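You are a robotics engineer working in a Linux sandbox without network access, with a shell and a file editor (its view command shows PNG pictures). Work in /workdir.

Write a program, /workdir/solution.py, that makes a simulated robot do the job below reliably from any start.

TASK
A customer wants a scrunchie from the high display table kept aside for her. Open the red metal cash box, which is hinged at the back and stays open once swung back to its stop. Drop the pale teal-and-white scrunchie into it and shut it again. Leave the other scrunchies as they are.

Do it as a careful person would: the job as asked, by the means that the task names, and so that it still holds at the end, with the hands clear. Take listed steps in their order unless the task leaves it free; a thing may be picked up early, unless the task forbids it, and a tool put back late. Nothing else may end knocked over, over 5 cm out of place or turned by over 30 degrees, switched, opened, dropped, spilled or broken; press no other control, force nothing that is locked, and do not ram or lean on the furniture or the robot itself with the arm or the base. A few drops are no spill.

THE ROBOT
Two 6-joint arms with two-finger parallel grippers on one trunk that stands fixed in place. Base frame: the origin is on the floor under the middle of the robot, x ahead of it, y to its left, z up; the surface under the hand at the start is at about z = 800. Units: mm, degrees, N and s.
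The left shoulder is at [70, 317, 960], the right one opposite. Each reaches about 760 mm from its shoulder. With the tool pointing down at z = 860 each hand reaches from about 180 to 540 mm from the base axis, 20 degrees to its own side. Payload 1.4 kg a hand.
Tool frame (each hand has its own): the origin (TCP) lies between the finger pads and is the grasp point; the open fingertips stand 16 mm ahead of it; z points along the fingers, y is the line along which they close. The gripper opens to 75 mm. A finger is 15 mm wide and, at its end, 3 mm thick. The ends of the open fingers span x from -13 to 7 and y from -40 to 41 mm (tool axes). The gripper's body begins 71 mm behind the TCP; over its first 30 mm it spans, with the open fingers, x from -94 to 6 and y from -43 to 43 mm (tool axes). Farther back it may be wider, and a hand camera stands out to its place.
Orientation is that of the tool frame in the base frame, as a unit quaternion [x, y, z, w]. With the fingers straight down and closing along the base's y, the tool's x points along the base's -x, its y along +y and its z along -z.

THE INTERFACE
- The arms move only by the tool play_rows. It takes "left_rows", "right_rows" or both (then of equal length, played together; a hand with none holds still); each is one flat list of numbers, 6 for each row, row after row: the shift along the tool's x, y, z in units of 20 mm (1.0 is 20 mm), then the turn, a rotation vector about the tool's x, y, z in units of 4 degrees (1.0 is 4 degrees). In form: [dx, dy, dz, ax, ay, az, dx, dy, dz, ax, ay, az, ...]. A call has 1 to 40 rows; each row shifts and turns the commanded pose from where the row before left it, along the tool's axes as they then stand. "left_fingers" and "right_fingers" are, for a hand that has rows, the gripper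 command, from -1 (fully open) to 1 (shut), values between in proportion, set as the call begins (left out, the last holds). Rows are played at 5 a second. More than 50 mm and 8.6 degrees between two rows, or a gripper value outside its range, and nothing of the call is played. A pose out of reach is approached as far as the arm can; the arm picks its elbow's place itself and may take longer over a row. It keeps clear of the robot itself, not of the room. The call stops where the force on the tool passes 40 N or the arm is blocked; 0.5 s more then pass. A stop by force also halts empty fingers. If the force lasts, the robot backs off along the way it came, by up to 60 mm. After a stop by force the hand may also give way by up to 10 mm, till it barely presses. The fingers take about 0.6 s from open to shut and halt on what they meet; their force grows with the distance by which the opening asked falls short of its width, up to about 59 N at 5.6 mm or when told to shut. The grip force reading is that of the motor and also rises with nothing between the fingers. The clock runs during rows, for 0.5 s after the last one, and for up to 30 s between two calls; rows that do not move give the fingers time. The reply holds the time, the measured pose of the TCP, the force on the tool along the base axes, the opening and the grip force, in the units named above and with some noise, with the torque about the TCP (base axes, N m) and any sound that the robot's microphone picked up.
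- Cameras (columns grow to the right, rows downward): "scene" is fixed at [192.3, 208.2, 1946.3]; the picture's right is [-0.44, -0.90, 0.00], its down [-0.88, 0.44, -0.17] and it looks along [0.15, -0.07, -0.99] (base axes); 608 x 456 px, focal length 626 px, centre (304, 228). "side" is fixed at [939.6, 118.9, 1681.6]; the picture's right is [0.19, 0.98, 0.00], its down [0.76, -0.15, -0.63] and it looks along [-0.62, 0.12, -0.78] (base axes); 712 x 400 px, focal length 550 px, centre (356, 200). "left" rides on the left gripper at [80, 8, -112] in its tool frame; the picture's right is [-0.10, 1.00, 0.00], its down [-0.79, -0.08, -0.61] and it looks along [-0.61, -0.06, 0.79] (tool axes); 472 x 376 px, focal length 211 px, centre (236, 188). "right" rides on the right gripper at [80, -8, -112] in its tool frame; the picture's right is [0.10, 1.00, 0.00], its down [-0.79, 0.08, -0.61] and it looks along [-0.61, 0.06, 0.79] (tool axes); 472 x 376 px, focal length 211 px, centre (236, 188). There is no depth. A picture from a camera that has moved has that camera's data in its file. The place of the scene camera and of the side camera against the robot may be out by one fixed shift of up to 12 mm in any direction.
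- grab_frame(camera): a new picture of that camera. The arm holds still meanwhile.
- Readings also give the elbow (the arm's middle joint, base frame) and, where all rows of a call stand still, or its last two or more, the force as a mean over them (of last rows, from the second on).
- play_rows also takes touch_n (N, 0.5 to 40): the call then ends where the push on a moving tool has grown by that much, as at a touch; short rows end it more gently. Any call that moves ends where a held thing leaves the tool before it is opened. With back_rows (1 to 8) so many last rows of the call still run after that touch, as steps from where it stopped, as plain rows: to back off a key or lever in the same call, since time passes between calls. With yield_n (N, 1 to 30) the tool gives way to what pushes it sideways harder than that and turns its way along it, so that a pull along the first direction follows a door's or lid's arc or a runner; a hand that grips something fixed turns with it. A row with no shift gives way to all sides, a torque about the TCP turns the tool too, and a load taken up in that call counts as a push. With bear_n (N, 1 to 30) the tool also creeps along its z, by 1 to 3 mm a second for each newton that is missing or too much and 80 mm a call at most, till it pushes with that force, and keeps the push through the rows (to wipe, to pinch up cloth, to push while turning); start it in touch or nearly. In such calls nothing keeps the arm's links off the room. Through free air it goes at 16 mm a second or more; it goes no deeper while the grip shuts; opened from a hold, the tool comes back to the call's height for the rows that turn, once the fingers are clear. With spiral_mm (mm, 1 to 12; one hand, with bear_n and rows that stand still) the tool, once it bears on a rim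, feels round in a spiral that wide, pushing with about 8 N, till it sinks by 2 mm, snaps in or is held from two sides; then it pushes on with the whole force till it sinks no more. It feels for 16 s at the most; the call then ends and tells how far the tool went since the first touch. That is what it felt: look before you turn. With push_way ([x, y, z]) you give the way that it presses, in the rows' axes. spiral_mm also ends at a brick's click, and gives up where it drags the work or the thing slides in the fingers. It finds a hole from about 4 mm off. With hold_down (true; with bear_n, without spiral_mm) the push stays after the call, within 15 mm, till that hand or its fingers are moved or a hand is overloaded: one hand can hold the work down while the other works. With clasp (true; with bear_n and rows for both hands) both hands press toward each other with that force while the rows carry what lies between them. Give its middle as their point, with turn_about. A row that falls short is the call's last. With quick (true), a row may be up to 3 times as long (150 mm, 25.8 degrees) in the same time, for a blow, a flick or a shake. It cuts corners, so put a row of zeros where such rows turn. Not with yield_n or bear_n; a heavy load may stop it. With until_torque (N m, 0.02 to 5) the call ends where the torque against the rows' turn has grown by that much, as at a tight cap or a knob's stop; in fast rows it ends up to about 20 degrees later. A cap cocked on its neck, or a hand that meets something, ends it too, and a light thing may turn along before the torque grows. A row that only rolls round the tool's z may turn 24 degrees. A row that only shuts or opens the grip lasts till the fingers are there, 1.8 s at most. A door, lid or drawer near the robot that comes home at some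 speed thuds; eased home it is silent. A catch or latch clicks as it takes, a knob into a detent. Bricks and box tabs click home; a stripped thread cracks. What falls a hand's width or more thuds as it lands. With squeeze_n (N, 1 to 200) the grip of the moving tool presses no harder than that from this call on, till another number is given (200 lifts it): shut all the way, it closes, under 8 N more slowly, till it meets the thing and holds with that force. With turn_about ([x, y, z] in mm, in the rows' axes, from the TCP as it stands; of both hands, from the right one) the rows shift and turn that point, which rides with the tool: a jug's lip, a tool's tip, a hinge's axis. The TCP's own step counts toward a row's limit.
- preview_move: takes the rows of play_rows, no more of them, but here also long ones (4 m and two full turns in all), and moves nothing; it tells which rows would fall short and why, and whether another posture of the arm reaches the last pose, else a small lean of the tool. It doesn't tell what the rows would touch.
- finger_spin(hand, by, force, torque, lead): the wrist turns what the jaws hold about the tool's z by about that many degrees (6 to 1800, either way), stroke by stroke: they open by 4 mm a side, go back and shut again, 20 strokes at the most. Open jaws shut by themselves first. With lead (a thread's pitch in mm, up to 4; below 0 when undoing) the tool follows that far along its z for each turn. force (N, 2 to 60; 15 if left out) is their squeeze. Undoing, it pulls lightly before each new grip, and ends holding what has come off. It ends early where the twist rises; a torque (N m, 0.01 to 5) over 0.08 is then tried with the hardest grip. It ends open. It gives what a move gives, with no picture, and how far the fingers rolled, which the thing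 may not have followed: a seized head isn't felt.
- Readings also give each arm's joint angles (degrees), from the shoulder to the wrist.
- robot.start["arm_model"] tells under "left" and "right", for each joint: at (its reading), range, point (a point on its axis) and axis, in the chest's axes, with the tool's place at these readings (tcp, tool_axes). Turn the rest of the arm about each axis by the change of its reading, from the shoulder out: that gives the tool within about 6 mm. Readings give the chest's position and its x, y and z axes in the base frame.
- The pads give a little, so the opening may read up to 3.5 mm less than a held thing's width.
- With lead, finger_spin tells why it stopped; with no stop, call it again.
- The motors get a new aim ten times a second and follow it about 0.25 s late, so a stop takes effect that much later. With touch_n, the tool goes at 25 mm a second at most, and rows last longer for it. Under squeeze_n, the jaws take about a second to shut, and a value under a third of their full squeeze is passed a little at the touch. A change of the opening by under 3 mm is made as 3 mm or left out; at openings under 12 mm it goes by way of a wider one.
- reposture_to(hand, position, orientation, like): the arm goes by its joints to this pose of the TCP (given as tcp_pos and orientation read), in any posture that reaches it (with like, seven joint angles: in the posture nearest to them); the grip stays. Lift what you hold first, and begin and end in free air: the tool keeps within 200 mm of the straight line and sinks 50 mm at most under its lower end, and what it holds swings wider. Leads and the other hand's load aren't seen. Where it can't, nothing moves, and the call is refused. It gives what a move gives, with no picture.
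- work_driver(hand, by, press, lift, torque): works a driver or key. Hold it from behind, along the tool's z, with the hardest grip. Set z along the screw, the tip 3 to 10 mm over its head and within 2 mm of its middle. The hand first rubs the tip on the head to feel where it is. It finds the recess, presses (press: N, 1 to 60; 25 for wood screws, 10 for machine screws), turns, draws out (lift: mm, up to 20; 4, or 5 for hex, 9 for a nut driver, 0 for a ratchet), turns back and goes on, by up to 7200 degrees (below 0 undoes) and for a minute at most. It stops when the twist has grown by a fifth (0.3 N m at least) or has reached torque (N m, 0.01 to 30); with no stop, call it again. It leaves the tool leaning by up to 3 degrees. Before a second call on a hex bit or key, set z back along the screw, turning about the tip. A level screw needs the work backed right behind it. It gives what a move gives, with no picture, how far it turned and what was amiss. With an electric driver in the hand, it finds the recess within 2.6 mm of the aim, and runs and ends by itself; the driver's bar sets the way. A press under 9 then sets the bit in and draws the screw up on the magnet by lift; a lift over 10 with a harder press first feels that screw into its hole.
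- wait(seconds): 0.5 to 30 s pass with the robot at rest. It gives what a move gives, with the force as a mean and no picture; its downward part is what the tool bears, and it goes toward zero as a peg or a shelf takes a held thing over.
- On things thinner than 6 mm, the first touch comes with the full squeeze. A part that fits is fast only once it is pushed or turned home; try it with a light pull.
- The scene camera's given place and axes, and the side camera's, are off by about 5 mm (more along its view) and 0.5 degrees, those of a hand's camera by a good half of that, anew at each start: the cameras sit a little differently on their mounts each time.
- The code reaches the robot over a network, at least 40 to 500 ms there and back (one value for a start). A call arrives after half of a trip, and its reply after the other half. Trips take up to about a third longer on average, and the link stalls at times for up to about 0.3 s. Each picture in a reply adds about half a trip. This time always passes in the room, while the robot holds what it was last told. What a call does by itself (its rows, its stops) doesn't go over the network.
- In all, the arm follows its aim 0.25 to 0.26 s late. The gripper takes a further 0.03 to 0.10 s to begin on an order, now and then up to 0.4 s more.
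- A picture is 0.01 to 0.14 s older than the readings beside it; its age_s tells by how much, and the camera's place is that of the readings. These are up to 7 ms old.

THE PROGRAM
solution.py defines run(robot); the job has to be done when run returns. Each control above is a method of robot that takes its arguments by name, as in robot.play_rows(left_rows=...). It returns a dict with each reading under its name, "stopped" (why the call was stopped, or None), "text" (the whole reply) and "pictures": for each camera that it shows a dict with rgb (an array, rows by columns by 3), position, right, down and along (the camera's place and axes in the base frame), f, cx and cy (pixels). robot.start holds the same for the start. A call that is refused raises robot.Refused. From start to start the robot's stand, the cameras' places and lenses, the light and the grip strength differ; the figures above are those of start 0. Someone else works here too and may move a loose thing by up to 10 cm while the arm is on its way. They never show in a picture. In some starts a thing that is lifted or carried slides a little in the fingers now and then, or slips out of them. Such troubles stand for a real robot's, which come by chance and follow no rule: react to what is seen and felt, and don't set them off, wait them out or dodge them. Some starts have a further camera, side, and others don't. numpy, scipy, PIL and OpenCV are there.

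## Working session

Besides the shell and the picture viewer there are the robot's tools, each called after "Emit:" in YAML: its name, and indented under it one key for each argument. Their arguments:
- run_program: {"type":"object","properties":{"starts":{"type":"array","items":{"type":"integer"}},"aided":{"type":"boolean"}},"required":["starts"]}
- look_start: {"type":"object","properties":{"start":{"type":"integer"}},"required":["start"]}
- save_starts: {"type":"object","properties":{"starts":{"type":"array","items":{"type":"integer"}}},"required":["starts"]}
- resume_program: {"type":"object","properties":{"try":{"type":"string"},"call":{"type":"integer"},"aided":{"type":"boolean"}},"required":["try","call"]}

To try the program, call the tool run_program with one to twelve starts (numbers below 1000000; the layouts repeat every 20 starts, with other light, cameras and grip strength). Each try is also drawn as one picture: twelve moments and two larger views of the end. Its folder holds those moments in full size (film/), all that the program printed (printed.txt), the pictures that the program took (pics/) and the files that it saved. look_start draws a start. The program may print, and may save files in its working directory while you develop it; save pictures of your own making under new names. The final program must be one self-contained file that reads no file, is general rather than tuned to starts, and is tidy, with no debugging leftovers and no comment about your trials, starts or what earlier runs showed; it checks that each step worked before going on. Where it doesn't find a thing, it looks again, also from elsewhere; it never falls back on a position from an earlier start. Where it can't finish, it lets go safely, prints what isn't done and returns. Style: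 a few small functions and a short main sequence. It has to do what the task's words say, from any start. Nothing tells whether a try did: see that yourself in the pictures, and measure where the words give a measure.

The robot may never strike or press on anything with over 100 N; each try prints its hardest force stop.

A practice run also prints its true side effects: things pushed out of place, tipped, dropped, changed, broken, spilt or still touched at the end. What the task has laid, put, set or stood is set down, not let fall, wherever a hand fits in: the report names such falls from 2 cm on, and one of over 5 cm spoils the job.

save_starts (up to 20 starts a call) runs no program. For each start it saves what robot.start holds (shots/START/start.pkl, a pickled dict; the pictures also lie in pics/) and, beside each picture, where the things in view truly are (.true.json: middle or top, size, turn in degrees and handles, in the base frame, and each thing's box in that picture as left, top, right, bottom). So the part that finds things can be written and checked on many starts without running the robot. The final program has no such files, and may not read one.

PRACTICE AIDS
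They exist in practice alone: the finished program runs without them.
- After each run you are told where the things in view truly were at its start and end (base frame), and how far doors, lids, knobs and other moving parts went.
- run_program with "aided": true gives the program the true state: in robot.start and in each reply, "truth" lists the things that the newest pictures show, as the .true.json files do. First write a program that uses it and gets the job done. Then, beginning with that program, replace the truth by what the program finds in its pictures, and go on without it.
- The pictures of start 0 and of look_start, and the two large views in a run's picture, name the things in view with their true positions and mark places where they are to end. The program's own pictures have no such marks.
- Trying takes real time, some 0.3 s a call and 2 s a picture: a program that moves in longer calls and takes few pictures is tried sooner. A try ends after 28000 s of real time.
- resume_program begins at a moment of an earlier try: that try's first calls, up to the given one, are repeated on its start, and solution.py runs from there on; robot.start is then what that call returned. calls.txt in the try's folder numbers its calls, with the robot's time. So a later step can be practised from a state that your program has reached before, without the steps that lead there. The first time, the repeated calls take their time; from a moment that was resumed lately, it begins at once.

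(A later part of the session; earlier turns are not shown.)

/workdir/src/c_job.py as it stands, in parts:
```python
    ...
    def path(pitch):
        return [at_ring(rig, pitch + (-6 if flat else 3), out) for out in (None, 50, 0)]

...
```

```bash
cd /workdir && python3 - <<'E'
import glob,os,re
for d in sorted(glob.glob('runs/08[34]_start*')):
    if not os.path.exists(d+'/calls.txt'): continue
    L=[l.split() for l in open(d+'/calls.txt')]
    pics={int(os.path.basename(p)[:3]):os.path.basename(p)[4:-4] for p in glob.glob(d+'/pics/*.png') if not os.path.basename(p).startswith('000')}
    scene=sorted(k for k,v in pics.items() if v=='scene')
    s=''
    prev=0
    for n,t,_,name in [l[:4] for l in L]:
        n=int(n)
        s+={'play_rows':'.','preview_move':'p','reposture_to':'R','wait':'w'}.get(name) or {'scene':'S','side':'D','left':'l','right':'r'}.get(pics.get(n),'?')
    # swing = first play after the first run of >=3 previews before the second-last scene picture
    sw=[m.end()+1 for m in re.finditer(r'p{3,}',s) if m.end()<scene[-1]]
    print(d[5:],scene,'swing',sw)
    print('   ',s)
E
```

```text
083_start79 [3, 77] swing [55, 68, 75]
    ..SDr.?.?.?.l.........?.?p.l...?.r.?...?.l.ppppppppppp.....?..??ppp.?.?ppp..S....?.......??pp.?.......?...
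083_start80 [3, 93] swing [68]
    ..SDr.?.?.?.l.........?.?p.l.?...r.?.?.?.l.l.l.?.?....?.?.ppppppppp.....?..??pp.?.?pp..?....S.......??pp.l.......?...
083_start81 [3, 92] swing [68, 83, 91]
    ..SDr.?.?.?.l...........?.?p.l.?...r.?.?.?.l.l.l....l.lpppppppppppp.....R?..??pppp.?.?pppp..D.?....?.......?lpp.?.......?...
083_start82 [3, 100] swing [75, 88, 95]
    ..SDr.?.?.?.l.l............?.?pp.?...?.?.?.?.l.?.?.?.?.l....?.?.pppppppppp.....?..??ppp.?.?ppp..?....?.......??ppp.?.......?...
083_start84 [3, 97] swing [71, 86, 94]
    ..SDr.?.?.?........?.?p.?.r...?.r.?.?.?.l.l.l.?.?....?.?..pppppppppppp.....R?..??pppp.?.?pppp..?....?.......??ppp.l.......?...
083_start85 [3, 74, 82, 174] swing [139, 153, 160]
    ..SDr.?.?.?.l.l.......?.?p.?...?.?.?.l.?.?.?.?.l....R....R?..??.?..??l.?.S.?.l.?......l.lp.l.l...?.?.?.?.?.r.?.?.?.?.l.l....l.l.pppppppppp.....R?..?lppp.?.?ppp..?....?.......D?pp.l.......l...
083_start86 [3, 71] swing [50]
    ..SDr.?.?.?.l.l.......?.?p.l...?.r...?.?..ppppppp.....?..??pp.?.?pp..?....?.......?lpp.?.......?...
083_start87 [3, 59] swing [41, 54]
    ..SDr.?.?.?.l.l..........??.?ppppppppppp.....?..??ppp.l.?pppp..?....?.......l?pp.?.......?...
083_start88 [3, 93] swing [67, 80, 87]
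    ..SDr.?.?.?.l.l.?........?.?p.?...r.?.?.?.l.?.?.?....?.lpppppppppp.....?..??ppp.?.?ppp..l....D.......l?pp.?.......l...
084_start475 [3, 110] swing [87, 106]
    ..SDl.?.?.?...........?.?p.?.l...?.l.?.?.?.?.?.r.r.....?.?...ppppppppppppppppppppppppp.....R?.??ppppppppp.?.?ppppppppp..?....?.......??ppppppppppp.?........R?...
084_start495 [3, 70] swing [52]
    ..SDl.?.?.r...........??.?ppppppppppppppppppppppppp.....?..??ppppppppp.?.?ppppppppp..?.?.?....?.......?rpppppppppp.?.......?...
084_start535 [3, 92] swing [70, 89]
    ..SDl.?.?.?............?.?p.r.?...l.?.....r.rpppppppppppppppppppppppp.....?..??ppppppppp.?.Sppppppppp..?....?.......??ppppppppppp.?.......?...
084_start90 [3, 61] swing [43, 57]
    ..SDr.?.?.?.l.l.?.........??.?pppppppppppp.....?..??pppp.?.?pppp..?.?....?.......l?pp.?.......?...
084_start91 [3, 73] swing [51, 64, 71]
    ..SDr.?.?.?.l.........?.?p.l...?...?.?.ppppppppppp.....?..??ppp.?.?ppp..S....?.......??pp.?.......?...
084_start92 [3, 73] swing [51, 66]
    ..SDr.?.?.?.l......?.?p.?...?.?....?.lpppppppppppp.....R?..??pppp.?.lpppp..?.?....l.......l?pp.?.......?...
084_start93 [3, 101] swing [74, 87, 94]
    ..SDr.?.?.l.l.?.?........?.?p.?...r.?.r.?.?.?.l.l.?.?....?.?....ppppppppp.....?..??ppp.?.?ppp..?....S.......l?pp.?.......?...
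084_start94 [3, 94] swing [70, 84, 92]
    ..SDr.?.?.?.l.l......?.?p.l.?...?.?.?.?.l.?.?.?.....l.?...ppppppppppp.....?..??pppp.?.?pppp..S.?....l.......??ppp.?.......?...
084_start96 [3, 95] swing [70, 84, 91]
    ..SDr.?.?.?.l.........?.?pp.?...?.r.?.?.?.l.l.l.?.?....?.?ppppppppppp.....R?..??ppp.?.?ppp..?....?.......??ppp.?.......?...
```

```bash
cd /workdir && sed -n 330,545p solution.py
```

```text
        shade[self.covered(belief, self.gripper, grid)] = 0
        if region:
            shade[~self.covered(belief, [region], grid)] = 0
        shadow = self.covered(belief, parts, grid).astype(np.float32)
        border = cv2.dilate(shadow, np.ones((5, 5))) - shadow
        if not shadow.any() or not border.any():
            return 0, np.zeros(2)
        pad = int(reach / cell)
        scores = cv2.matchTemplate(np.pad(shade, pad),
                                   shadow / shadow.sum() - border / border.sum(), cv2.TM_CCORR)
        _, score, _, where = cv2.minMaxLoc(scores)
        return score / 2, (np.array(where) - pad) * cell

    def fit(self, prior, parts, colour, names, shift=(0, 0), reaches=(12, 7, 4, 3), grain=0.6, hiders=()):
        """Lays the parts' outline on the colour's edges; gives the belief and the share that fits."""
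        blockers = [part for part in (*self.gripper, *hiders) if part not in parts]
        belief, share = prior, 0
        for reach in reaches:
            outline = self.outline(belief, parts, blockers)
            normals = np.concatenate([n for _, _, n in outline])

            def place(guess):
                return np.concatenate([self.pixels(guess, frame, p) for frame, p, _ in outline])

            if len(normals) < 12:
                return prior, 0
            at = place(belief) + shift
            offsets = self.edges(colour, at, normals, reach)
            good = np.isfinite(offsets)
            if good.sum() < 10:
                return prior, 0

            def misfit(guess):
                return (((place(guess) - at) * normals).sum(1) - offsets)[good]

            if np.any(shift):
                belief = belief.fitted(prior, lambda guess: (place(guess) - at).ravel(),
                                       names + self.unknowns, 5)
            belief = belief.fitted(prior, misfit, names + self.unknowns, max(grain, reach / 5))
            share, shift = np.sum(abs(misfit(belief)) < 2.5 * grain) / len(good), (0, 0)
        return belief, share


BOX_PARTS = [(BODY, Belief.box), (LID, Belief.lid), (LIP, Belief.lid)]
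LOCK_PARTS = [(LOCK, Belief.box)]
SCRUNCHIE_PARTS = [(SCRUNCHIE, Belief.scrunchie)]


# ---------------------------------------------------------------- moving

class Unfinished(Exception):
    """A step that could not be done."""


class Arm:
    STIFFNESS = (80, 80, 80, 80, 10, 10, 10)  # of each joint, in N m per radian

    def __init__(self, side, start):
        self.side, self.model, self.chest = side, start["arm_model"][side], pose(start["chest position"])
        self.foot = apply(self.chest, self.model["point"][0])[:2]
        self.sign = 1 if side == "left" else -1
        self.note(start)
        self.aim, self.adrift = self.read, False
        self.mount = inv(self.read) @ camera_pose(start["pictures"][side])

    def note(self, reply):
        self.read = pose(reply[self.side + "_tcp_pos"])
        self.read[:3, :3] = Rotation.from_quat(reply[self.side + "_orientation"]).as_matrix()
        self.width, self.force = reply[self.side + "_width"], np.array(reply[self.side + "_ft_force"])
        self.angles = np.array(reply[self.side + "_joint angles"])

    def distance(self, place):
        return norm(place[:2] - self.foot)

    def bearing(self, place):
        return np.degrees(np.arctan2(*(place[:2] - self.foot)[::-1]))

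    def strain(self, force, torque=(0, 0, 0)):
        """What to put before the command so that the soft joints exert this force and torque."""
        chain, strain = self.chest, np.eye(4)
        for point, axis, turn, stiffness in zip(self.model["point"], self.model["axis"],
                                                self.angles - self.model["at"], self.STIFFNESS):
            at, along = apply(chain, point), chain[:3, :3] @ axis
            load = along @ (np.cross(self.read[:3, 3] - at, force) / 1000 + torque)
            strain = strain @ turn_about(at, along * np.degrees(load / stiffness))
            chain = chain @ turn_about(point, np.multiply(axis, turn))
        return strain


def poses_between(start, goal, count):
    """The steps of a straight line with an even turn."""
    step, turn = (goal - start)[:3, 3] / count, turn_of(inv(start) @ goal) / count
    return [pose(step * k) @ start @ pose(turn=turn * k) for k in range(1, count + 1)]


def rows_along(poses):
    steps = [inv(before) @ after for before, after in zip(poses, poses[1:])]
    return np.ravel([(step[:3, 3] / 20, turn_of(step) / 4) for step in steps]).round(7).tolist()


def shifted(matrix, shift):
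    return pose(shift) @ matrix


class Rig:
    """The robot together with the belief about it and its surroundings."""

    def __init__(self, robot):
        self.robot, self.belief, self.clicked = robot, Belief(), False
        self.sightings, self.spot = [], None  # of the box from afar, and where it belongs
        self.arms = {side: Arm(side, robot.start) for side in ("left", "right")}
        self.hand, self.helper = self.arms.values()
        self.fixed = [name for name in ("scene", "side") if name in robot.start["pictures"]]

    def share_work(self):
        """The arm that is nearer to the box does the work, and the other one helps."""
        self.hand, self.helper = sorted(self.arms.values(), key=lambda arm: arm.distance(self.belief["box"]))
        self.view(self.helper.side)

    def accept(self, belief):
        """Takes over a new belief; tells whether there was one."""
        self.belief = belief or self.belief
        return belief is not None

    def where(self, arm):
        return self.belief.true(arm.side, arm.read)

    def view(self, camera):
        """A new picture; a hand's camera is first checked against the fingers that it sees."""
        arm, reply = self.arms.get(camera), self.robot.grab_frame(camera=camera)
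        self.clicked |= "click" in reply["text"]
        view = View(camera, reply["pictures"][camera], arm, None if arm is self.hand else self.hand)
        if arm and arm.width > 40:
            belief, share = view.fit(self.belief, view.gripper[:4], darkness, [], reaches=(10, 6, 3, 3))
            if share > 0.45:
                self.belief = belief
        if arm:
            self.belief.loosen(camera + " wrist", (0.8, 0.8, 0.8, 0.3, 0.3, 0.3))
        return view

    def look(self):
        return self.view(self.hand.side)

    def send(self, lines, opening=None, **options):
        """Plays each arm's line of poses in one call; tells whether it ran to its end."""
        rows = {arm.side + "_rows": rows_along(line) for arm, line in lines.items()}
        if opening is not None:
            options.update({arm.side + "_fingers": 1 - opening / 37.5 for arm in lines})
        reply = self.robot.play_rows(**rows, **options)
        self.clicked |= "click" in reply["text"]
        short = re.search(r"out of reach.*?row (\d+)", reply["text"])
        for arm, line in lines.items():
            arm.aim = line[int(short[1]) if short else -1]
        for arm in self.arms.values():
            arm.note(reply)
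            if reply["stopped"] or arm.side + " hand out of reach" in reply["text"]:
                arm.aim, arm.adrift = arm.read, True
        return not (reply["stopped"] or short)

    def play(self, paths, step=30, turn=6, still=0, **options):
        """Takes each arm through its list of poses (as read); tells whether all rows were played."""
        lines = {arm: [arm.aim] for arm in paths}
        for goals in zip(*paths.values()):
            gaps = [inv(line[-1]) @ goal for line, goal in zip(lines.values(), goals)]
            count = 1 + int(max(max(norm(gap[:3, 3]) / step, norm(turn_of(gap)) / turn) for gap in gaps))
            for line, goal in zip(lines.values(), goals):
                line += poses_between(line[-1], goal, count)
        for line in lines.values():
            line += line[-1:] * still
        return all(self.send({arm: lines[arm][first:first + 41] for arm in lines}, **options)
                   for first in range(0, len(line) - 1, 40))

    def restate(self, arm):
        """Sets the command outright, as it is known only roughly after a call was cut short."""
        if arm.adrift:
            turn = Rotation.from_matrix(arm.aim[:3, :3]).as_quat()
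            try:
                arm.note(self.robot.reposture_to(hand=arm.side, position=arm.aim[:3, 3].tolist(),
                                                 orientation=turn.tolist(), like=arm.angles.tolist()))
                arm.adrift = False
            except self.robot.Refused as reason:
                print("The command stays as it is:", reason)

    def move(self, arm, *goals, **options):
        return self.play({arm: [self.belief.read(arm.side, goal) for goal in goals]}, **options)

    def grip(self, arm, opening, **options):
        self.play({arm: [arm.aim]}, still=5, opening=opening, **options)

    def push(self, arm, calm, force, **options):
        """Lets the hand press from a calm command with a force given in the box's axes."""
        self.play({arm: [arm.strain(self.belief.spot()[:3, :3] @ force) @ calm]}, still=1, **options)

    def relax(self, *arms):
        self.play({arm: [arm.read] for arm in arms}, step=8)

    def pitch_for(self, arm, path, pitches, spare=0):
        """The first of the pitches at which the arm reaches `spare` mm beyond the poses of `path(pitch)`."""
        beyond = pose(self.belief.spot()[:3, 0] * spare)
        for pitch in pitches:
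            goals = [arm.aim] + [self.belief.read(arm.side, beyond @ goal) for goal in path(pitch)]
            if "fall short" not in self.robot.preview_move(**{arm.side + "_rows": rows_along(goals)})["text"]:
                break
        return pitch


# ---------------------------------------------------------------- finding things

TIP = (3, 0, 16)
CLEAR = TABLE + 245  # the fingertips pass over the display at this height
ASIDE = {"left": hand_pose((210, 470, CLEAR), 10, 75), "right": hand_pose((215, -260, CLEAR), 20, 75)}
LOOKOUTS = [hand_pose((200, 100, CLEAR + 15), -25, 72), hand_pose((200, 120, CLEAR + 15), 15, 72),
            hand_pose((300, 130, CLEAR + 15), 15, 65)]  # from the floor under the arm


def in_box(belief, place, heading, pitch, roll=0, point=TIP):
```

```bash
cd /workdir && cat > solution.py <<'E'
def run(robot):
    s = robot.start
    print("widths", s["left_width"], s["right_width"], "stopped", s["stopped"],
          [line for line in s["text"].splitlines() if any(w in line for w in ("thud", "click", "sound", "heard"))])
E
cat solution.py
```

```text
def run(robot):
    s = robot.start
    print("widths", s["left_width"], s["right_width"], "stopped", s["stopped"],
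          [line for line in s["text"].splitlines() if any(w in line for w in ("thud", "click", "sound", "heard"))])
```

Emit:
resume_program:
  try: "083_start85"
  call: 49

```text
start 85: the program ran to its end; ended at 66 s after 0 calls; force stops 0; side effects: float box lid is still touched; picture: runs/085_start85/film.png
truly, at the start (base frame, mm): scrunchie middle [461.0, 438.0, 971.0], turned -10.0 degrees; cash box middle [422.0, 208.0, 826.0], turned -79.0 degrees; zip pouch middle [467.0, -201.0, 857.0], turned 100.0 degrees; shoe riser middle [479.0, -443.0, 828.0], turned 100.0 degrees; sneaker middle [480.0, -448.0, 904.0], turned 94.0 degrees; scrunchie middle [423.0, 467.0, 943.0], turned -110.0 degrees; scrunchie middle [454.0, 566.0, 943.0], turned -160.0 degrees; quilted handbag middle [449.0, -10.0, 880.0], turned 100.0 degrees; woven shoulder bag middle [401.0, -24.0, 1072.0], turned 100.0 degrees; pedestal tray middle [486.0, 498.0, 873.0], turned 100.0 degrees; scrunchie middle [491.0, 528.0, 971.0], turned -60.0 degrees; sneaker middle [620.0, -436.0, 848.0], turned 92.0 degrees; visor middle [654.0, -157.0, 836.0], turned 96.0 degrees; sweater on a hanger middle [121.0, 907.0, 941.0], turned 86.0 degrees; scrunchie middle [523.0, 434.0, 943.0], turned 100.0 degrees; sweater on a hanger middle [75.0, 910.0, 941.0], turned 86.0 degrees
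truly, at the end (base frame, mm): scrunchie middle [461.0, 438.0, 971.0], turned -10.0 degrees; cash box middle [458.0, 212.0, 827.0], turned -81.0 degrees; cash box lid middle [456.0, 212.0, 876.0], turned to -0.0 degrees (shut 0.0, open 105.0); quilted handbag middle [451.0, -18.0, 880.0], turned 102.0 degrees; woven shoulder bag middle [401.0, -24.0, 1072.0], turned 100.0 degrees; scrunchie middle [423.0, 467.0, 943.0], turned -110.0 degrees; scrunchie middle [523.0, 434.0, 943.0], turned 100.0 degrees; pedestal tray middle [486.0, 498.0, 873.0], turned 100.0 degrees; sunglasses middle [598.0, 454.0, 826.0], turned 82.0 degrees; scrunchie middle [491.0, 528.0, 971.0], turned -60.0 degrees; zip pouch middle [467.0, -201.0, 857.0], turned 100.0 degrees; scrunchie middle [454.0, 566.0, 943.0], turned -160.0 degrees; scrunchie middle [550.0, 530.0, 943.0], turned 150.0 degrees; trucker cap middle [450.0, 12.0, 1292.0], turned 110.0 degrees
truly, parts that move: cash box lid turns from 0 (shut) to 105 (open) degrees: -0 at the start, -0 to 0.2 on the way, -0 at the end
widths 0.0 52.0 stopped stopped in row 3 (left hand): the held thing left the tool; the commanded pose is now the measured one []
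```

Emit:
resume_program:
  try: "083_start79"
  call: 55

```text
start 79: the program ran to its end; ended at 84 s after 0 calls; force stops 0; side effects: float box lid was changed; float box lid is still touched; picture: runs/086_start79/film.png
truly, at the start (base frame, mm): scrunchie middle [461.0, 438.0, 971.0], turned -10.0 degrees; cash box middle [422.0, 208.0, 826.0], turned -79.0 degrees; zip pouch middle [467.0, -201.0, 857.0], turned 100.0 degrees; shoe riser middle [479.0, -443.0, 828.0], turned 100.0 degrees; sneaker middle [480.0, -448.0, 904.0], turned 94.0 degrees; scrunchie middle [423.0, 467.0, 943.0], turned -110.0 degrees; scrunchie middle [454.0, 566.0, 943.0], turned -160.0 degrees; quilted handbag middle [449.0, -10.0, 880.0], turned 100.0 degrees; woven shoulder bag middle [401.0, -24.0, 1072.0], turned 100.0 degrees; pedestal tray middle [486.0, 498.0, 873.0], turned 100.0 degrees; scrunchie middle [491.0, 528.0, 971.0], turned -60.0 degrees; sneaker middle [620.0, -436.0, 848.0], turned 92.0 degrees; sweater on a hanger middle [121.0, 907.0, 941.0], turned 86.0 degrees; visor middle [654.0, -157.0, 836.0], turned 96.0 degrees; sweater on a hanger middle [75.0, 910.0, 941.0], turned 86.0 degrees; scrunchie middle [523.0, 434.0, 943.0], turned 100.0 degrees
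truly, at the end (base frame, mm): scrunchie middle [461.0, 438.0, 971.0], turned -10.0 degrees; cash box middle [434.0, 209.0, 827.0], turned -78.0 degrees; cash box lid middle [553.0, 234.0, 938.0], turned to 99.4 degrees (shut 0.0, open 105.0); scrunchie middle [523.0, 434.0, 943.0], turned 100.0 degrees; scrunchie middle [423.0, 467.0, 943.0], turned -110.0 degrees; woven shoulder bag middle [401.0, -24.0, 1072.0], turned 100.0 degrees; quilted handbag middle [449.0, -12.0, 880.0], turned 100.0 degrees; scrunchie middle [491.0, 528.0, 971.0], turned -60.0 degrees; pedestal tray middle [486.0, 498.0, 873.0], turned 100.0 degrees; scrunchie middle [550.0, 530.0, 943.0], turned 150.0 degrees; sunglasses middle [598.0, 454.0, 826.0], turned 82.0 degrees; zip pouch middle [467.0, -201.0, 857.0], turned 100.0 degrees; scrunchie middle [454.0, 566.0, 943.0], turned -160.0 degrees; trucker cap middle [450.0, 12.0, 1292.0], turned 110.0 degrees; sneaker middle [480.0, -448.0, 904.0], turned 94.0 degrees; shoe riser middle [479.0, -443.0, 828.0], turned 100.0 degrees
truly, parts that move: cash box lid turns from 0 (shut) to 105 (open) degrees: -0 at the start, -0 to 99.4 on the way, 99.4 at the end
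widths 69.7 52.1 stopped None []
```

Emit:
resume_program:
  try: "083_start80"
  call: 68

```text
start 80: the program ran to its end; ended at 101 s after 0 calls; force stops 0; side effects: float box lid was changed; float box lid is still touched; picture: runs/087_start80/film.png
truly, at the start (base frame, mm): scrunchie middle [426.0, 403.0, 971.0], turned -10.0 degrees; cash box middle [386.0, 172.0, 826.0], turned -79.0 degrees; zip pouch middle [432.0, -236.0, 857.0], turned 100.0 degrees; shoe riser middle [444.0, -478.0, 828.0], turned 100.0 degrees; sneaker middle [445.0, -483.0, 904.0], turned 94.0 degrees; scrunchie middle [387.0, 432.0, 943.0], turned -110.0 degrees; scrunchie middle [418.0, 531.0, 943.0], turned -160.0 degrees; quilted handbag middle [414.0, -46.0, 880.0], turned 100.0 degrees; woven shoulder bag middle [365.0, -59.0, 1072.0], turned 100.0 degrees; pedestal tray middle [451.0, 463.0, 873.0], turned 100.0 degrees; scrunchie middle [456.0, 492.0, 971.0], turned -60.0 degrees; visor middle [618.0, -192.0, 836.0], turned 96.0 degrees; sneaker middle [585.0, -471.0, 848.0], turned 92.0 degrees; sweater on a hanger middle [85.0, 871.0, 941.0], turned 86.0 degrees; sweater on a hanger middle [40.0, 875.0, 941.0], turned 86.0 degrees; scrunchie middle [488.0, 398.0, 943.0], turned 100.0 degrees
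truly, at the end (base frame, mm): scrunchie middle [426.0, 403.0, 971.0], turned -10.0 degrees; cash box middle [396.0, 174.0, 827.0], turned -77.0 degrees; cash box lid middle [518.0, 202.0, 936.0], turned to 101.6 degrees (shut 0.0, open 105.0); scrunchie middle [488.0, 398.0, 943.0], turned 100.0 degrees; woven shoulder bag middle [365.0, -59.0, 1072.0], turned 100.0 degrees; scrunchie middle [387.0, 432.0, 943.0], turned -110.0 degrees; zip pouch middle [432.0, -236.0, 857.0], turned 100.0 degrees; scrunchie middle [456.0, 492.0, 971.0], turned -60.0 degrees; pedestal tray middle [451.0, 463.0, 873.0], turned 100.0 degrees; quilted handbag middle [414.0, -47.0, 880.0], turned 100.0 degrees; scrunchie middle [514.0, 495.0, 943.0], turned 150.0 degrees; sunglasses middle [563.0, 419.0, 826.0], turned 82.0 degrees; scrunchie middle [418.0, 531.0, 943.0], turned -160.0 degrees; sneaker middle [445.0, -483.0, 904.0], turned 94.0 degrees; trucker cap middle [414.0, -24.0, 1292.0], turned 110.0 degrees; shoe riser middle [444.0, -478.0, 828.0], turned 100.0 degrees
truly, parts that move: cash box lid turns from 0 (shut) to 105 (open) degrees: -0 at the start, -0 to 101.6 on the way, 101.6 at the end
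widths 69.7 52.1 stopped None []
```

Emit:
resume_program:
  try: "083_start81"
  call: 68

```text
start 81: the program ran to its end; ended at 93 s after 0 calls; force stops 0; side effects: float box lid was changed; picture: runs/088_start81/film.png
truly, at the start (base frame, mm): scrunchie middle [497.0, 473.0, 971.0], turned -10.0 degrees; cash box middle [457.0, 243.0, 826.0], turned -79.0 degrees; shoe riser middle [515.0, -407.0, 828.0], turned 100.0 degrees; sneaker middle [516.0, -412.0, 904.0], turned 94.0 degrees; zip pouch middle [503.0, -165.0, 857.0], turned 100.0 degrees; sneaker middle [656.0, -400.0, 848.0], turned 92.0 degrees; scrunchie middle [458.0, 502.0, 943.0], turned -110.0 degrees; sweater on a hanger middle [156.0, 942.0, 941.0], turned 86.0 degrees; scrunchie middle [489.0, 601.0, 943.0], turned -160.0 degrees; sweater on a hanger middle [111.0, 945.0, 941.0], turned 86.0 degrees; quilted handbag middle [484.0, 25.0, 880.0], turned 100.0 degrees; sweater on a hanger middle [65.0, 949.0, 941.0], turned 86.0 degrees; visor middle [689.0, -121.0, 836.0], turned 96.0 degrees; woven shoulder bag middle [436.0, 11.0, 1072.0], turned 100.0 degrees; pedestal tray middle [521.0, 534.0, 873.0], turned 100.0 degrees; sweater on a hanger middle [20.0, 952.0, 941.0], turned 86.0 degrees
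truly, at the end (base frame, mm): scrunchie middle [497.0, 473.0, 971.0], turned -10.0 degrees; cash box middle [448.0, 248.0, 827.0], turned -77.0 degrees; cash box lid middle [575.0, 278.0, 934.0], turned to 105.0 degrees (shut 0.0, open 105.0); scrunchie middle [558.0, 469.0, 943.0], turned 100.0 degrees; scrunchie middle [458.0, 502.0, 943.0], turned -110.0 degrees; woven shoulder bag middle [436.0, 11.0, 1072.0], turned 100.0 degrees; quilted handbag middle [484.0, 25.0, 880.0], turned 100.0 degrees; pedestal tray middle [521.0, 534.0, 873.0], turned 100.0 degrees; scrunchie middle [526.0, 563.0, 971.0], turned -60.0 degrees; scrunchie middle [585.0, 565.0, 943.0], turned 150.0 degrees; sunglasses middle [633.0, 490.0, 826.0], turned 82.0 degrees; scrunchie middle [489.0, 601.0, 943.0], turned -160.0 degrees; trucker cap middle [485.0, 47.0, 1292.0], turned 110.0 degrees; zip pouch middle [503.0, -165.0, 857.0], turned 100.0 degrees; sneaker middle [516.0, -412.0, 904.0], turned 94.0 degrees; shoe riser middle [515.0, -407.0, 828.0], turned 100.0 degrees
truly, parts that move: cash box lid turns from 0 (shut) to 105 (open) degrees: -0 at the start, -0 to 105 on the way, 105 at the end
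widths 44.4 52.0 stopped stopped in row 36 (left hand): the held thing left the tool; the commanded pose is now the measured one []
```

Emit:
resume_program:
  try: "083_start82"
  call: 75

```text
start 82: the program ran to its end; ended at 103 s after 0 calls; force stops 0; side effects: float box lid was changed; float box lid is still touched; picture: runs/089_start82/film.png
truly, at the start (base frame, mm): scrunchie middle [461.0, 438.0, 971.0], turned -10.0 degrees; cash box middle [422.0, 208.0, 826.0], turned -79.0 degrees; zip pouch middle [467.0, -201.0, 857.0], turned 100.0 degrees; shoe riser middle [479.0, -443.0, 828.0], turned 100.0 degrees; sneaker middle [480.0, -448.0, 904.0], turned 94.0 degrees; scrunchie middle [423.0, 467.0, 943.0], turned -110.0 degrees; scrunchie middle [454.0, 566.0, 943.0], turned -160.0 degrees; quilted handbag middle [449.0, -10.0, 880.0], turned 100.0 degrees; woven shoulder bag middle [401.0, -24.0, 1072.0], turned 100.0 degrees; pedestal tray middle [486.0, 498.0, 873.0], turned 100.0 degrees; scrunchie middle [491.0, 528.0, 971.0], turned -60.0 degrees; sneaker middle [620.0, -436.0, 848.0], turned 92.0 degrees; sweater on a hanger middle [121.0, 907.0, 941.0], turned 86.0 degrees; visor middle [654.0, -157.0, 836.0], turned 96.0 degrees; sweater on a hanger middle [75.0, 910.0, 941.0], turned 86.0 degrees; scrunchie middle [523.0, 434.0, 943.0], turned 100.0 degrees
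truly, at the end (base frame, mm): scrunchie middle [461.0, 438.0, 971.0], turned -10.0 degrees; cash box middle [431.0, 209.0, 827.0], turned -77.0 degrees; cash box lid middle [549.0, 236.0, 939.0], turned to 98.9 degrees (shut 0.0, open 105.0); scrunchie middle [523.0, 434.0, 943.0], turned 100.0 degrees; scrunchie middle [423.0, 467.0, 943.0], turned -110.0 degrees; woven shoulder bag middle [401.0, -24.0, 1072.0], turned 100.0 degrees; scrunchie middle [491.0, 528.0, 971.0], turned -60.0 degrees; pedestal tray middle [486.0, 498.0, 873.0], turned 100.0 degrees; quilted handbag middle [449.0, -12.0, 880.0], turned 100.0 degrees; scrunchie middle [550.0, 530.0, 943.0], turned 150.0 degrees; sunglasses middle [598.0, 454.0, 826.0], turned 82.0 degrees; zip pouch middle [467.0, -201.0, 857.0], turned 100.0 degrees; scrunchie middle [454.0, 566.0, 943.0], turned -160.0 degrees; trucker cap middle [450.0, 12.0, 1292.0], turned 110.0 degrees; sneaker middle [480.0, -448.0, 904.0], turned 94.0 degrees; shoe riser middle [479.0, -443.0, 828.0], turned 100.0 degrees
truly, parts that move: cash box lid turns from 0 (shut) to 105 (open) degrees: -0 at the start, -0 to 98.9 on the way, 98.9 at the end
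widths 69.5 52.0 stopped None []
```

Emit:
resume_program:
  try: "083_start84"
  call: 71

```text
start 84: the program ran to its end; ended at 109 s after 0 calls; force stops 0; side effects: float box lid was changed; picture: runs/090_start84/film.png
truly, at the start (base frame, mm): scrunchie middle [497.0, 473.0, 971.0], turned -10.0 degrees; cash box middle [457.0, 243.0, 826.0], turned -79.0 degrees; shoe riser middle [515.0, -407.0, 828.0], turned 100.0 degrees; sneaker middle [516.0, -412.0, 904.0], turned 94.0 degrees; zip pouch middle [503.0, -165.0, 857.0], turned 100.0 degrees; sneaker middle [656.0, -400.0, 848.0], turned 92.0 degrees; scrunchie middle [458.0, 502.0, 943.0], turned -110.0 degrees; scrunchie middle [489.0, 601.0, 943.0], turned -160.0 degrees; sweater on a hanger middle [156.0, 942.0, 941.0], turned 86.0 degrees; sweater on a hanger middle [111.0, 945.0, 941.0], turned 86.0 degrees; quilted handbag middle [484.0, 25.0, 880.0], turned 100.0 degrees; visor middle [689.0, -121.0, 836.0], turned 96.0 degrees; sweater on a hanger middle [65.0, 949.0, 941.0], turned 86.0 degrees; pedestal tray middle [521.0, 534.0, 873.0], turned 100.0 degrees; woven shoulder bag middle [436.0, 11.0, 1072.0], turned 100.0 degrees; scrunchie middle [526.0, 563.0, 971.0], turned -60.0 degrees
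truly, at the end (base frame, mm): scrunchie middle [497.0, 474.0, 971.0], turned -10.0 degrees; cash box middle [451.0, 251.0, 827.0], turned -75.0 degrees; cash box lid middle [577.0, 284.0, 934.0], turned to 105.0 degrees (shut 0.0, open 105.0); scrunchie middle [559.0, 470.0, 943.0], turned 100.0 degrees; scrunchie middle [458.0, 502.0, 943.0], turned -110.0 degrees; woven shoulder bag middle [436.0, 11.0, 1072.0], turned 100.0 degrees; scrunchie middle [526.0, 563.0, 971.0], turned -60.0 degrees; pedestal tray middle [522.0, 534.0, 873.0], turned 100.0 degrees; quilted handbag middle [484.0, 25.0, 880.0], turned 100.0 degrees; scrunchie middle [585.0, 566.0, 943.0], turned 150.0 degrees; sunglasses middle [633.0, 490.0, 826.0], turned 82.0 degrees; scrunchie middle [489.0, 601.0, 943.0], turned -160.0 degrees; trucker cap middle [485.0, 47.0, 1292.0], turned 110.0 degrees; zip pouch middle [503.0, -165.0, 857.0], turned 100.0 degrees; sneaker middle [516.0, -412.0, 904.0], turned 94.0 degrees; shoe riser middle [515.0, -407.0, 828.0], turned 100.0 degrees
truly, parts that move: cash box lid turns from 0 (shut) to 105 (open) degrees: -0 at the start, -0 to 105 on the way, 105 at the end
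widths 50.0 52.0 stopped stopped in row 35 (left hand): the held thing left the tool; the commanded pose is now the measured one []
```

Emit:
resume_program:
  try: "083_start85"
  call: 139

```text
start 85: the program ran to its end; ended at 201 s after 0 calls; force stops 0; side effects: float box lid was changed; picture: runs/091_start85/film.png
truly, at the start (base frame, mm): scrunchie middle [461.0, 438.0, 971.0], turned -10.0 degrees; cash box middle [422.0, 208.0, 826.0], turned -79.0 degrees; zip pouch middle [467.0, -201.0, 857.0], turned 100.0 degrees; shoe riser middle [479.0, -443.0, 828.0], turned 100.0 degrees; sneaker middle [480.0, -448.0, 904.0], turned 94.0 degrees; scrunchie middle [423.0, 467.0, 943.0], turned -110.0 degrees; scrunchie middle [454.0, 566.0, 943.0], turned -160.0 degrees; quilted handbag middle [449.0, -10.0, 880.0], turned 100.0 degrees; woven shoulder bag middle [401.0, -24.0, 1072.0], turned 100.0 degrees; pedestal tray middle [486.0, 498.0, 873.0], turned 100.0 degrees; scrunchie middle [491.0, 528.0, 971.0], turned -60.0 degrees; sneaker middle [620.0, -436.0, 848.0], turned 92.0 degrees; visor middle [654.0, -157.0, 836.0], turned 96.0 degrees; sweater on a hanger middle [121.0, 907.0, 941.0], turned 86.0 degrees; scrunchie middle [523.0, 434.0, 943.0], turned 100.0 degrees; sweater on a hanger middle [75.0, 910.0, 941.0], turned 86.0 degrees
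truly, at the end (base frame, mm): scrunchie middle [461.0, 438.0, 971.0], turned -10.0 degrees; cash box middle [433.0, 214.0, 826.0], turned -76.0 degrees; cash box lid middle [559.0, 246.0, 934.0], turned to 105.0 degrees (shut 0.0, open 105.0); scrunchie middle [523.0, 434.0, 943.0], turned 100.0 degrees; scrunchie middle [423.0, 467.0, 943.0], turned -110.0 degrees; woven shoulder bag middle [401.0, -24.0, 1072.0], turned 100.0 degrees; scrunchie middle [491.0, 528.0, 971.0], turned -60.0 degrees; pedestal tray middle [486.0, 498.0, 873.0], turned 100.0 degrees; scrunchie middle [550.0, 530.0, 943.0], turned 150.0 degrees; sunglasses middle [598.0, 454.0, 826.0], turned 82.0 degrees; quilted handbag middle [451.0, -18.0, 880.0], turned 102.0 degrees; zip pouch middle [467.0, -201.0, 857.0], turned 100.0 degrees; scrunchie middle [454.0, 566.0, 943.0], turned -160.0 degrees; sneaker middle [480.0, -448.0, 904.0], turned 94.0 degrees; trucker cap middle [450.0, 12.0, 1292.0], turned 110.0 degrees; shoe riser middle [479.0, -443.0, 828.0], turned 100.0 degrees
truly, parts that move: cash box lid turns from 0 (shut) to 105 (open) degrees: -0 at the start, -0 to 105 on the way, 105 at the end
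widths 45.8 52.0 stopped stopped in row 37 (left hand): the held thing left the tool; the commanded pose is now the measured one []
```

Emit:
resume_program:
  try: "083_start86"
  call: 50

```text
start 86: the program ran to its end; ended at 82 s after 0 calls; force stops 0; side effects: float box lid was changed; float box lid is still touched; picture: runs/092_start86/film.png
truly, at the start (base frame, mm): scrunchie middle [426.0, 403.0, 971.0], turned -10.0 degrees; cash box middle [386.0, 172.0, 826.0], turned -79.0 degrees; zip pouch middle [432.0, -236.0, 857.0], turned 100.0 degrees; shoe riser middle [444.0, -478.0, 828.0], turned 100.0 degrees; sneaker middle [445.0, -483.0, 904.0], turned 94.0 degrees; scrunchie middle [387.0, 432.0, 943.0], turned -110.0 degrees; scrunchie middle [418.0, 531.0, 943.0], turned -160.0 degrees; quilted handbag middle [414.0, -46.0, 880.0], turned 100.0 degrees; woven shoulder bag middle [365.0, -59.0, 1072.0], turned 100.0 degrees; pedestal tray middle [451.0, 463.0, 873.0], turned 100.0 degrees; scrunchie middle [456.0, 492.0, 971.0], turned -60.0 degrees; visor middle [618.0, -192.0, 836.0], turned 96.0 degrees; sneaker middle [585.0, -471.0, 848.0], turned 92.0 degrees; sweater on a hanger middle [85.0, 871.0, 941.0], turned 86.0 degrees; scrunchie middle [488.0, 398.0, 943.0], turned 100.0 degrees; scrunchie middle [514.0, 495.0, 943.0], turned 150.0 degrees
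truly, at the end (base frame, mm): scrunchie middle [426.0, 403.0, 971.0], turned -10.0 degrees; cash box middle [385.0, 177.0, 827.0], turned -79.0 degrees; cash box lid middle [513.0, 202.0, 934.0], turned to 105.0 degrees (shut 0.0, open 105.0); scrunchie middle [488.0, 398.0, 943.0], turned 100.0 degrees; woven shoulder bag middle [365.0, -59.0, 1072.0], turned 100.0 degrees; scrunchie middle [387.0, 432.0, 943.0], turned -110.0 degrees; zip pouch middle [432.0, -236.0, 857.0], turned 100.0 degrees; pedestal tray middle [451.0, 463.0, 873.0], turned 100.0 degrees; scrunchie middle [456.0, 492.0, 971.0], turned -60.0 degrees; quilted handbag middle [414.0, -46.0, 880.0], turned 100.0 degrees; scrunchie middle [514.0, 495.0, 943.0], turned 150.0 degrees; sunglasses middle [563.0, 419.0, 826.0], turned 82.0 degrees; scrunchie middle [418.0, 531.0, 943.0], turned -160.0 degrees; sneaker middle [445.0, -483.0, 904.0], turned 94.0 degrees; trucker cap middle [414.0, -24.0, 1292.0], turned 110.0 degrees; shoe riser middle [444.0, -478.0, 828.0], turned 100.0 degrees
truly, parts that move: cash box lid turns from 0 (shut) to 105 (open) degrees: -0 at the start, -0 to 105 on the way, 105 at the end
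widths 69.6 52.1 stopped None []
```

Emit:
resume_program:
  try: "083_start87"
  call: 41

```text
start 87: the program ran to its end; ended at 63 s after 0 calls; force stops 0; side effects: float box lid was changed; float box lid is still touched; picture: runs/093_start87/film.png
truly, at the start (base frame, mm): scrunchie middle [497.0, 473.0, 971.0], turned -10.0 degrees; cash box middle [457.0, 243.0, 826.0], turned -79.0 degrees; shoe riser middle [514.0, -406.0, 828.0], turned 99.0 degrees; sneaker middle [515.0, -411.0, 904.0], turned 93.0 degrees; zip pouch middle [503.0, -165.0, 857.0], turned 100.0 degrees; sneaker middle [656.0, -400.0, 848.0], turned 92.0 degrees; scrunchie middle [458.0, 502.0, 943.0], turned -110.0 degrees; scrunchie middle [489.0, 601.0, 943.0], turned -160.0 degrees; sweater on a hanger middle [156.0, 942.0, 941.0], turned 86.0 degrees; quilted handbag middle [484.0, 25.0, 880.0], turned 100.0 degrees; sweater on a hanger middle [111.0, 945.0, 941.0], turned 86.0 degrees; visor middle [689.0, -121.0, 836.0], turned 96.0 degrees; pedestal tray middle [521.0, 534.0, 873.0], turned 100.0 degrees; woven shoulder bag middle [436.0, 11.0, 1072.0], turned 100.0 degrees; scrunchie middle [526.0, 563.0, 971.0], turned -60.0 degrees; sweater on a hanger middle [65.0, 949.0, 941.0], turned 86.0 degrees
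truly, at the end (base frame, mm): scrunchie middle [497.0, 473.0, 971.0], turned -10.0 degrees; cash box middle [456.0, 243.0, 827.0], turned -79.0 degrees; cash box lid middle [576.0, 266.0, 938.0], turned to 99.3 degrees (shut 0.0, open 105.0); scrunchie middle [558.0, 469.0, 943.0], turned 100.0 degrees; scrunchie middle [458.0, 502.0, 943.0], turned -110.0 degrees; woven shoulder bag middle [436.0, 11.0, 1072.0], turned 100.0 degrees; quilted handbag middle [484.0, 25.0, 880.0], turned 100.0 degrees; pedestal tray middle [521.0, 534.0, 873.0], turned 100.0 degrees; scrunchie middle [526.0, 563.0, 971.0], turned -60.0 degrees; scrunchie middle [585.0, 565.0, 943.0], turned 150.0 degrees; sunglasses middle [633.0, 490.0, 826.0], turned 82.0 degrees; trucker cap middle [485.0, 47.0, 1292.0], turned 110.0 degrees; scrunchie middle [489.0, 601.0, 943.0], turned -160.0 degrees; zip pouch middle [503.0, -165.0, 857.0], turned 100.0 degrees; sneaker middle [515.0, -411.0, 904.0], turned 93.0 degrees; shoe riser middle [514.0, -406.0, 828.0], turned 99.0 degrees
truly, parts that move: cash box lid turns from 0 (shut) to 105 (open) degrees: -0 at the start, -0 to 99.3 on the way, 99.3 at the end
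widths 69.7 75.0 stopped None []
```

Emit:
resume_program:
  try: "083_start88"
  call: 67

```text
start 88: the program ran to its end; ended at 108 s after 0 calls; force stops 0; side effects: float box lid was changed; float box lid is still touched; picture: runs/094_start88/film.png
truly, at the start (base frame, mm): scrunchie middle [460.0, 439.0, 971.0], turned -11.0 degrees; cash box middle [422.0, 208.0, 826.0], turned -79.0 degrees; zip pouch middle [467.0, -201.0, 857.0], turned 100.0 degrees; shoe riser middle [479.0, -443.0, 828.0], turned 100.0 degrees; sneaker middle [480.0, -448.0, 904.0], turned 94.0 degrees; scrunchie middle [422.0, 469.0, 943.0], turned -111.0 degrees; scrunchie middle [455.0, 567.0, 943.0], turned -161.0 degrees; quilted handbag middle [449.0, -10.0, 880.0], turned 100.0 degrees; woven shoulder bag middle [401.0, -24.0, 1072.0], turned 100.0 degrees; pedestal tray middle [486.0, 499.0, 873.0], turned 99.0 degrees; scrunchie middle [491.0, 528.0, 971.0], turned -61.0 degrees; sneaker middle [620.0, -436.0, 848.0], turned 92.0 degrees; visor middle [654.0, -157.0, 836.0], turned 96.0 degrees; sweater on a hanger middle [121.0, 907.0, 941.0], turned 86.0 degrees; scrunchie middle [522.0, 434.0, 943.0], turned 99.0 degrees; sweater on a hanger middle [75.0, 910.0, 941.0], turned 86.0 degrees
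truly, at the end (base frame, mm): scrunchie middle [460.0, 439.0, 971.0], turned -11.0 degrees; cash box middle [435.0, 208.0, 827.0], turned -82.0 degrees; cash box lid middle [559.0, 226.0, 936.0], turned to 101.6 degrees (shut 0.0, open 105.0); scrunchie middle [522.0, 434.0, 943.0], turned 99.0 degrees; woven shoulder bag middle [401.0, -24.0, 1072.0], turned 100.0 degrees; scrunchie middle [422.0, 469.0, 943.0], turned -111.0 degrees; quilted handbag middle [449.0, -12.0, 880.0], turned 100.0 degrees; pedestal tray middle [486.0, 499.0, 873.0], turned 99.0 degrees; scrunchie middle [491.0, 528.0, 971.0], turned -61.0 degrees; scrunchie middle [550.0, 530.0, 943.0], turned 149.0 degrees; sunglasses middle [598.0, 454.0, 826.0], turned 82.0 degrees; zip pouch middle [467.0, -201.0, 857.0], turned 100.0 degrees; trucker cap middle [450.0, 12.0, 1292.0], turned 110.0 degrees; scrunchie middle [455.0, 567.0, 943.0], turned -161.0 degrees; sneaker middle [480.0, -448.0, 904.0], turned 94.0 degrees; folded silk scarf middle [783.0, 49.0, 744.0], turned 100.0 degrees
truly, parts that move: cash box lid turns from 0 (shut) to 105 (open) degrees: -0 at the start, -0 to 101.6 on the way, 101.6 at the end
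widths 69.5 52.1 stopped None []
```

Emit:
resume_program:
  try: "084_start90"
  call: 43

```text
start 90: the program ran to its end; ended at 58 s after 0 calls; force stops 0; side effects: float box lid was changed; float box lid is still touched; picture: runs/095_start90/film.png
truly, at the start (base frame, mm): scrunchie middle [497.0, 473.0, 971.0], turned -10.0 degrees; cash box middle [457.0, 243.0, 826.0], turned -79.0 degrees; shoe riser middle [515.0, -407.0, 828.0], turned 100.0 degrees; sneaker middle [516.0, -412.0, 904.0], turned 94.0 degrees; zip pouch middle [503.0, -165.0, 857.0], turned 100.0 degrees; sneaker middle [656.0, -400.0, 848.0], turned 92.0 degrees; scrunchie middle [458.0, 502.0, 943.0], turned -110.0 degrees; scrunchie middle [489.0, 601.0, 943.0], turned -160.0 degrees; sweater on a hanger middle [156.0, 942.0, 941.0], turned 86.0 degrees; sweater on a hanger middle [111.0, 945.0, 941.0], turned 86.0 degrees; quilted handbag middle [484.0, 25.0, 880.0], turned 100.0 degrees; visor middle [689.0, -121.0, 836.0], turned 96.0 degrees; pedestal tray middle [521.0, 534.0, 873.0], turned 100.0 degrees; sweater on a hanger middle [65.0, 949.0, 941.0], turned 86.0 degrees; woven shoulder bag middle [436.0, 11.0, 1072.0], turned 100.0 degrees; scrunchie middle [526.0, 563.0, 971.0], turned -60.0 degrees
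truly, at the end (base frame, mm): scrunchie middle [497.0, 473.0, 971.0], turned -10.0 degrees; cash box middle [456.0, 243.0, 827.0], turned -79.0 degrees; cash box lid middle [576.0, 266.0, 938.0], turned to 99.8 degrees (shut 0.0, open 105.0); scrunchie middle [558.0, 469.0, 943.0], turned 100.0 degrees; scrunchie middle [458.0, 502.0, 943.0], turned -110.0 degrees; woven shoulder bag middle [436.0, 11.0, 1072.0], turned 100.0 degrees; quilted handbag middle [484.0, 25.0, 880.0], turned 100.0 degrees; pedestal tray middle [521.0, 534.0, 873.0], turned 100.0 degrees; scrunchie middle [526.0, 563.0, 971.0], turned -60.0 degrees; scrunchie middle [585.0, 565.0, 943.0], turned 150.0 degrees; sunglasses middle [633.0, 490.0, 826.0], turned 82.0 degrees; trucker cap middle [485.0, 47.0, 1292.0], turned 110.0 degrees; zip pouch middle [503.0, -165.0, 857.0], turned 100.0 degrees; scrunchie middle [489.0, 601.0, 943.0], turned -160.0 degrees; sneaker middle [516.0, -412.0, 904.0], turned 94.0 degrees; shoe riser middle [515.0, -407.0, 828.0], turned 100.0 degrees
truly, parts that move: cash box lid turns from 0 (shut) to 105 (open) degrees: -0 at the start, -0 to 99.8 on the way, 99.8 at the end
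widths 69.8 75.0 stopped None []
```

Emit:
resume_program:
  try: "084_start91"
  call: 51

```text
start 91: the program ran to its end; ended at 92 s after 0 calls; force stops 0; side effects: float box lid was changed; float box lid is still touched; picture: runs/096_start91/film.png
truly, at the start (base frame, mm): scrunchie middle [461.0, 438.0, 971.0], turned -10.0 degrees; cash box middle [422.0, 208.0, 826.0], turned -79.0 degrees; zip pouch middle [467.0, -201.0, 857.0], turned 100.0 degrees; shoe riser middle [479.0, -443.0, 828.0], turned 100.0 degrees; sneaker middle [480.0, -448.0, 904.0], turned 94.0 degrees; scrunchie middle [423.0, 467.0, 943.0], turned -110.0 degrees; scrunchie middle [454.0, 566.0, 943.0], turned -160.0 degrees; quilted handbag middle [449.0, -10.0, 880.0], turned 100.0 degrees; pedestal tray middle [486.0, 498.0, 873.0], turned 100.0 degrees; woven shoulder bag middle [401.0, -24.0, 1072.0], turned 100.0 degrees; scrunchie middle [491.0, 528.0, 971.0], turned -60.0 degrees; sneaker middle [620.0, -436.0, 848.0], turned 92.0 degrees; visor middle [654.0, -157.0, 836.0], turned 96.0 degrees; sweater on a hanger middle [121.0, 907.0, 941.0], turned 86.0 degrees; scrunchie middle [523.0, 434.0, 943.0], turned 100.0 degrees; sweater on a hanger middle [75.0, 910.0, 941.0], turned 86.0 degrees
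truly, at the end (base frame, mm): scrunchie middle [461.0, 438.0, 971.0], turned -10.0 degrees; cash box middle [435.0, 209.0, 827.0], turned -78.0 degrees; cash box lid middle [554.0, 234.0, 938.0], turned to 99.3 degrees (shut 0.0, open 105.0); scrunchie middle [523.0, 434.0, 943.0], turned 100.0 degrees; scrunchie middle [423.0, 467.0, 943.0], turned -110.0 degrees; woven shoulder bag middle [401.0, -24.0, 1072.0], turned 100.0 degrees; quilted handbag middle [449.0, -11.0, 880.0], turned 100.0 degrees; scrunchie middle [491.0, 528.0, 971.0], turned -60.0 degrees; pedestal tray middle [486.0, 498.0, 873.0], turned 100.0 degrees; scrunchie middle [550.0, 530.0, 943.0], turned 150.0 degrees; sunglasses middle [598.0, 454.0, 826.0], turned 82.0 degrees; zip pouch middle [467.0, -201.0, 857.0], turned 100.0 degrees; scrunchie middle [454.0, 566.0, 943.0], turned -160.0 degrees; trucker cap middle [450.0, 12.0, 1292.0], turned 110.0 degrees; sneaker middle [480.0, -448.0, 904.0], turned 94.0 degrees; shoe riser middle [479.0, -443.0, 828.0], turned 100.0 degrees
truly, parts that move: cash box lid turns from 0 (shut) to 105 (open) degrees: -0 at the start, -0 to 99.3 on the way, 99.3 at the end
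widths 69.8 52.1 stopped None []
```

Emit:
resume_program:
  try: "084_start92"
  call: 51

```text
start 92: the program ran to its end; ended at 93 s after 0 calls; force stops 0; side effects: float box lid was changed; picture: runs/097_start92/film.png
truly, at the start (base frame, mm): scrunchie middle [497.0, 473.0, 971.0], turned -10.0 degrees; cash box middle [457.0, 243.0, 826.0], turned -79.0 degrees; shoe riser middle [515.0, -407.0, 828.0], turned 100.0 degrees; sneaker middle [516.0, -412.0, 904.0], turned 94.0 degrees; zip pouch middle [503.0, -165.0, 857.0], turned 100.0 degrees; sneaker middle [656.0, -400.0, 848.0], turned 92.0 degrees; scrunchie middle [458.0, 502.0, 943.0], turned -110.0 degrees; sweater on a hanger middle [156.0, 942.0, 941.0], turned 86.0 degrees; scrunchie middle [489.0, 601.0, 943.0], turned -160.0 degrees; sweater on a hanger middle [111.0, 945.0, 941.0], turned 86.0 degrees; quilted handbag middle [484.0, 25.0, 880.0], turned 100.0 degrees; sweater on a hanger middle [65.0, 949.0, 941.0], turned 86.0 degrees; visor middle [689.0, -121.0, 836.0], turned 96.0 degrees; woven shoulder bag middle [436.0, 11.0, 1072.0], turned 100.0 degrees; pedestal tray middle [521.0, 534.0, 873.0], turned 100.0 degrees; scrunchie middle [526.0, 563.0, 971.0], turned -60.0 degrees
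truly, at the end (base frame, mm): scrunchie middle [497.0, 473.0, 971.0], turned -10.0 degrees; cash box middle [457.0, 245.0, 827.0], turned -78.0 degrees; cash box lid middle [584.0, 272.0, 934.0], turned to 105.0 degrees (shut 0.0, open 105.0); scrunchie middle [558.0, 469.0, 943.0], turned 100.0 degrees; scrunchie middle [458.0, 502.0, 943.0], turned -110.0 degrees; woven shoulder bag middle [436.0, 11.0, 1072.0], turned 100.0 degrees; quilted handbag middle [484.0, 25.0, 880.0], turned 100.0 degrees; pedestal tray middle [521.0, 534.0, 873.0], turned 100.0 degrees; scrunchie middle [526.0, 563.0, 971.0], turned -60.0 degrees; scrunchie middle [585.0, 565.0, 943.0], turned 150.0 degrees; sunglasses middle [633.0, 490.0, 826.0], turned 82.0 degrees; scrunchie middle [489.0, 601.0, 943.0], turned -160.0 degrees; trucker cap middle [485.0, 47.0, 1292.0], turned 110.0 degrees; zip pouch middle [503.0, -165.0, 857.0], turned 100.0 degrees; sneaker middle [516.0, -412.0, 904.0], turned 94.0 degrees; folded silk scarf middle [818.0, 84.0, 744.0], turned 100.0 degrees
truly, parts that move: cash box lid turns from 0 (shut) to 105 (open) degrees: -0 at the start, -0 to 105 on the way, 105 at the end
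widths 48.8 52.0 stopped stopped in row 36 (left hand): the held thing left the tool; the commanded pose is now the measured one []
```

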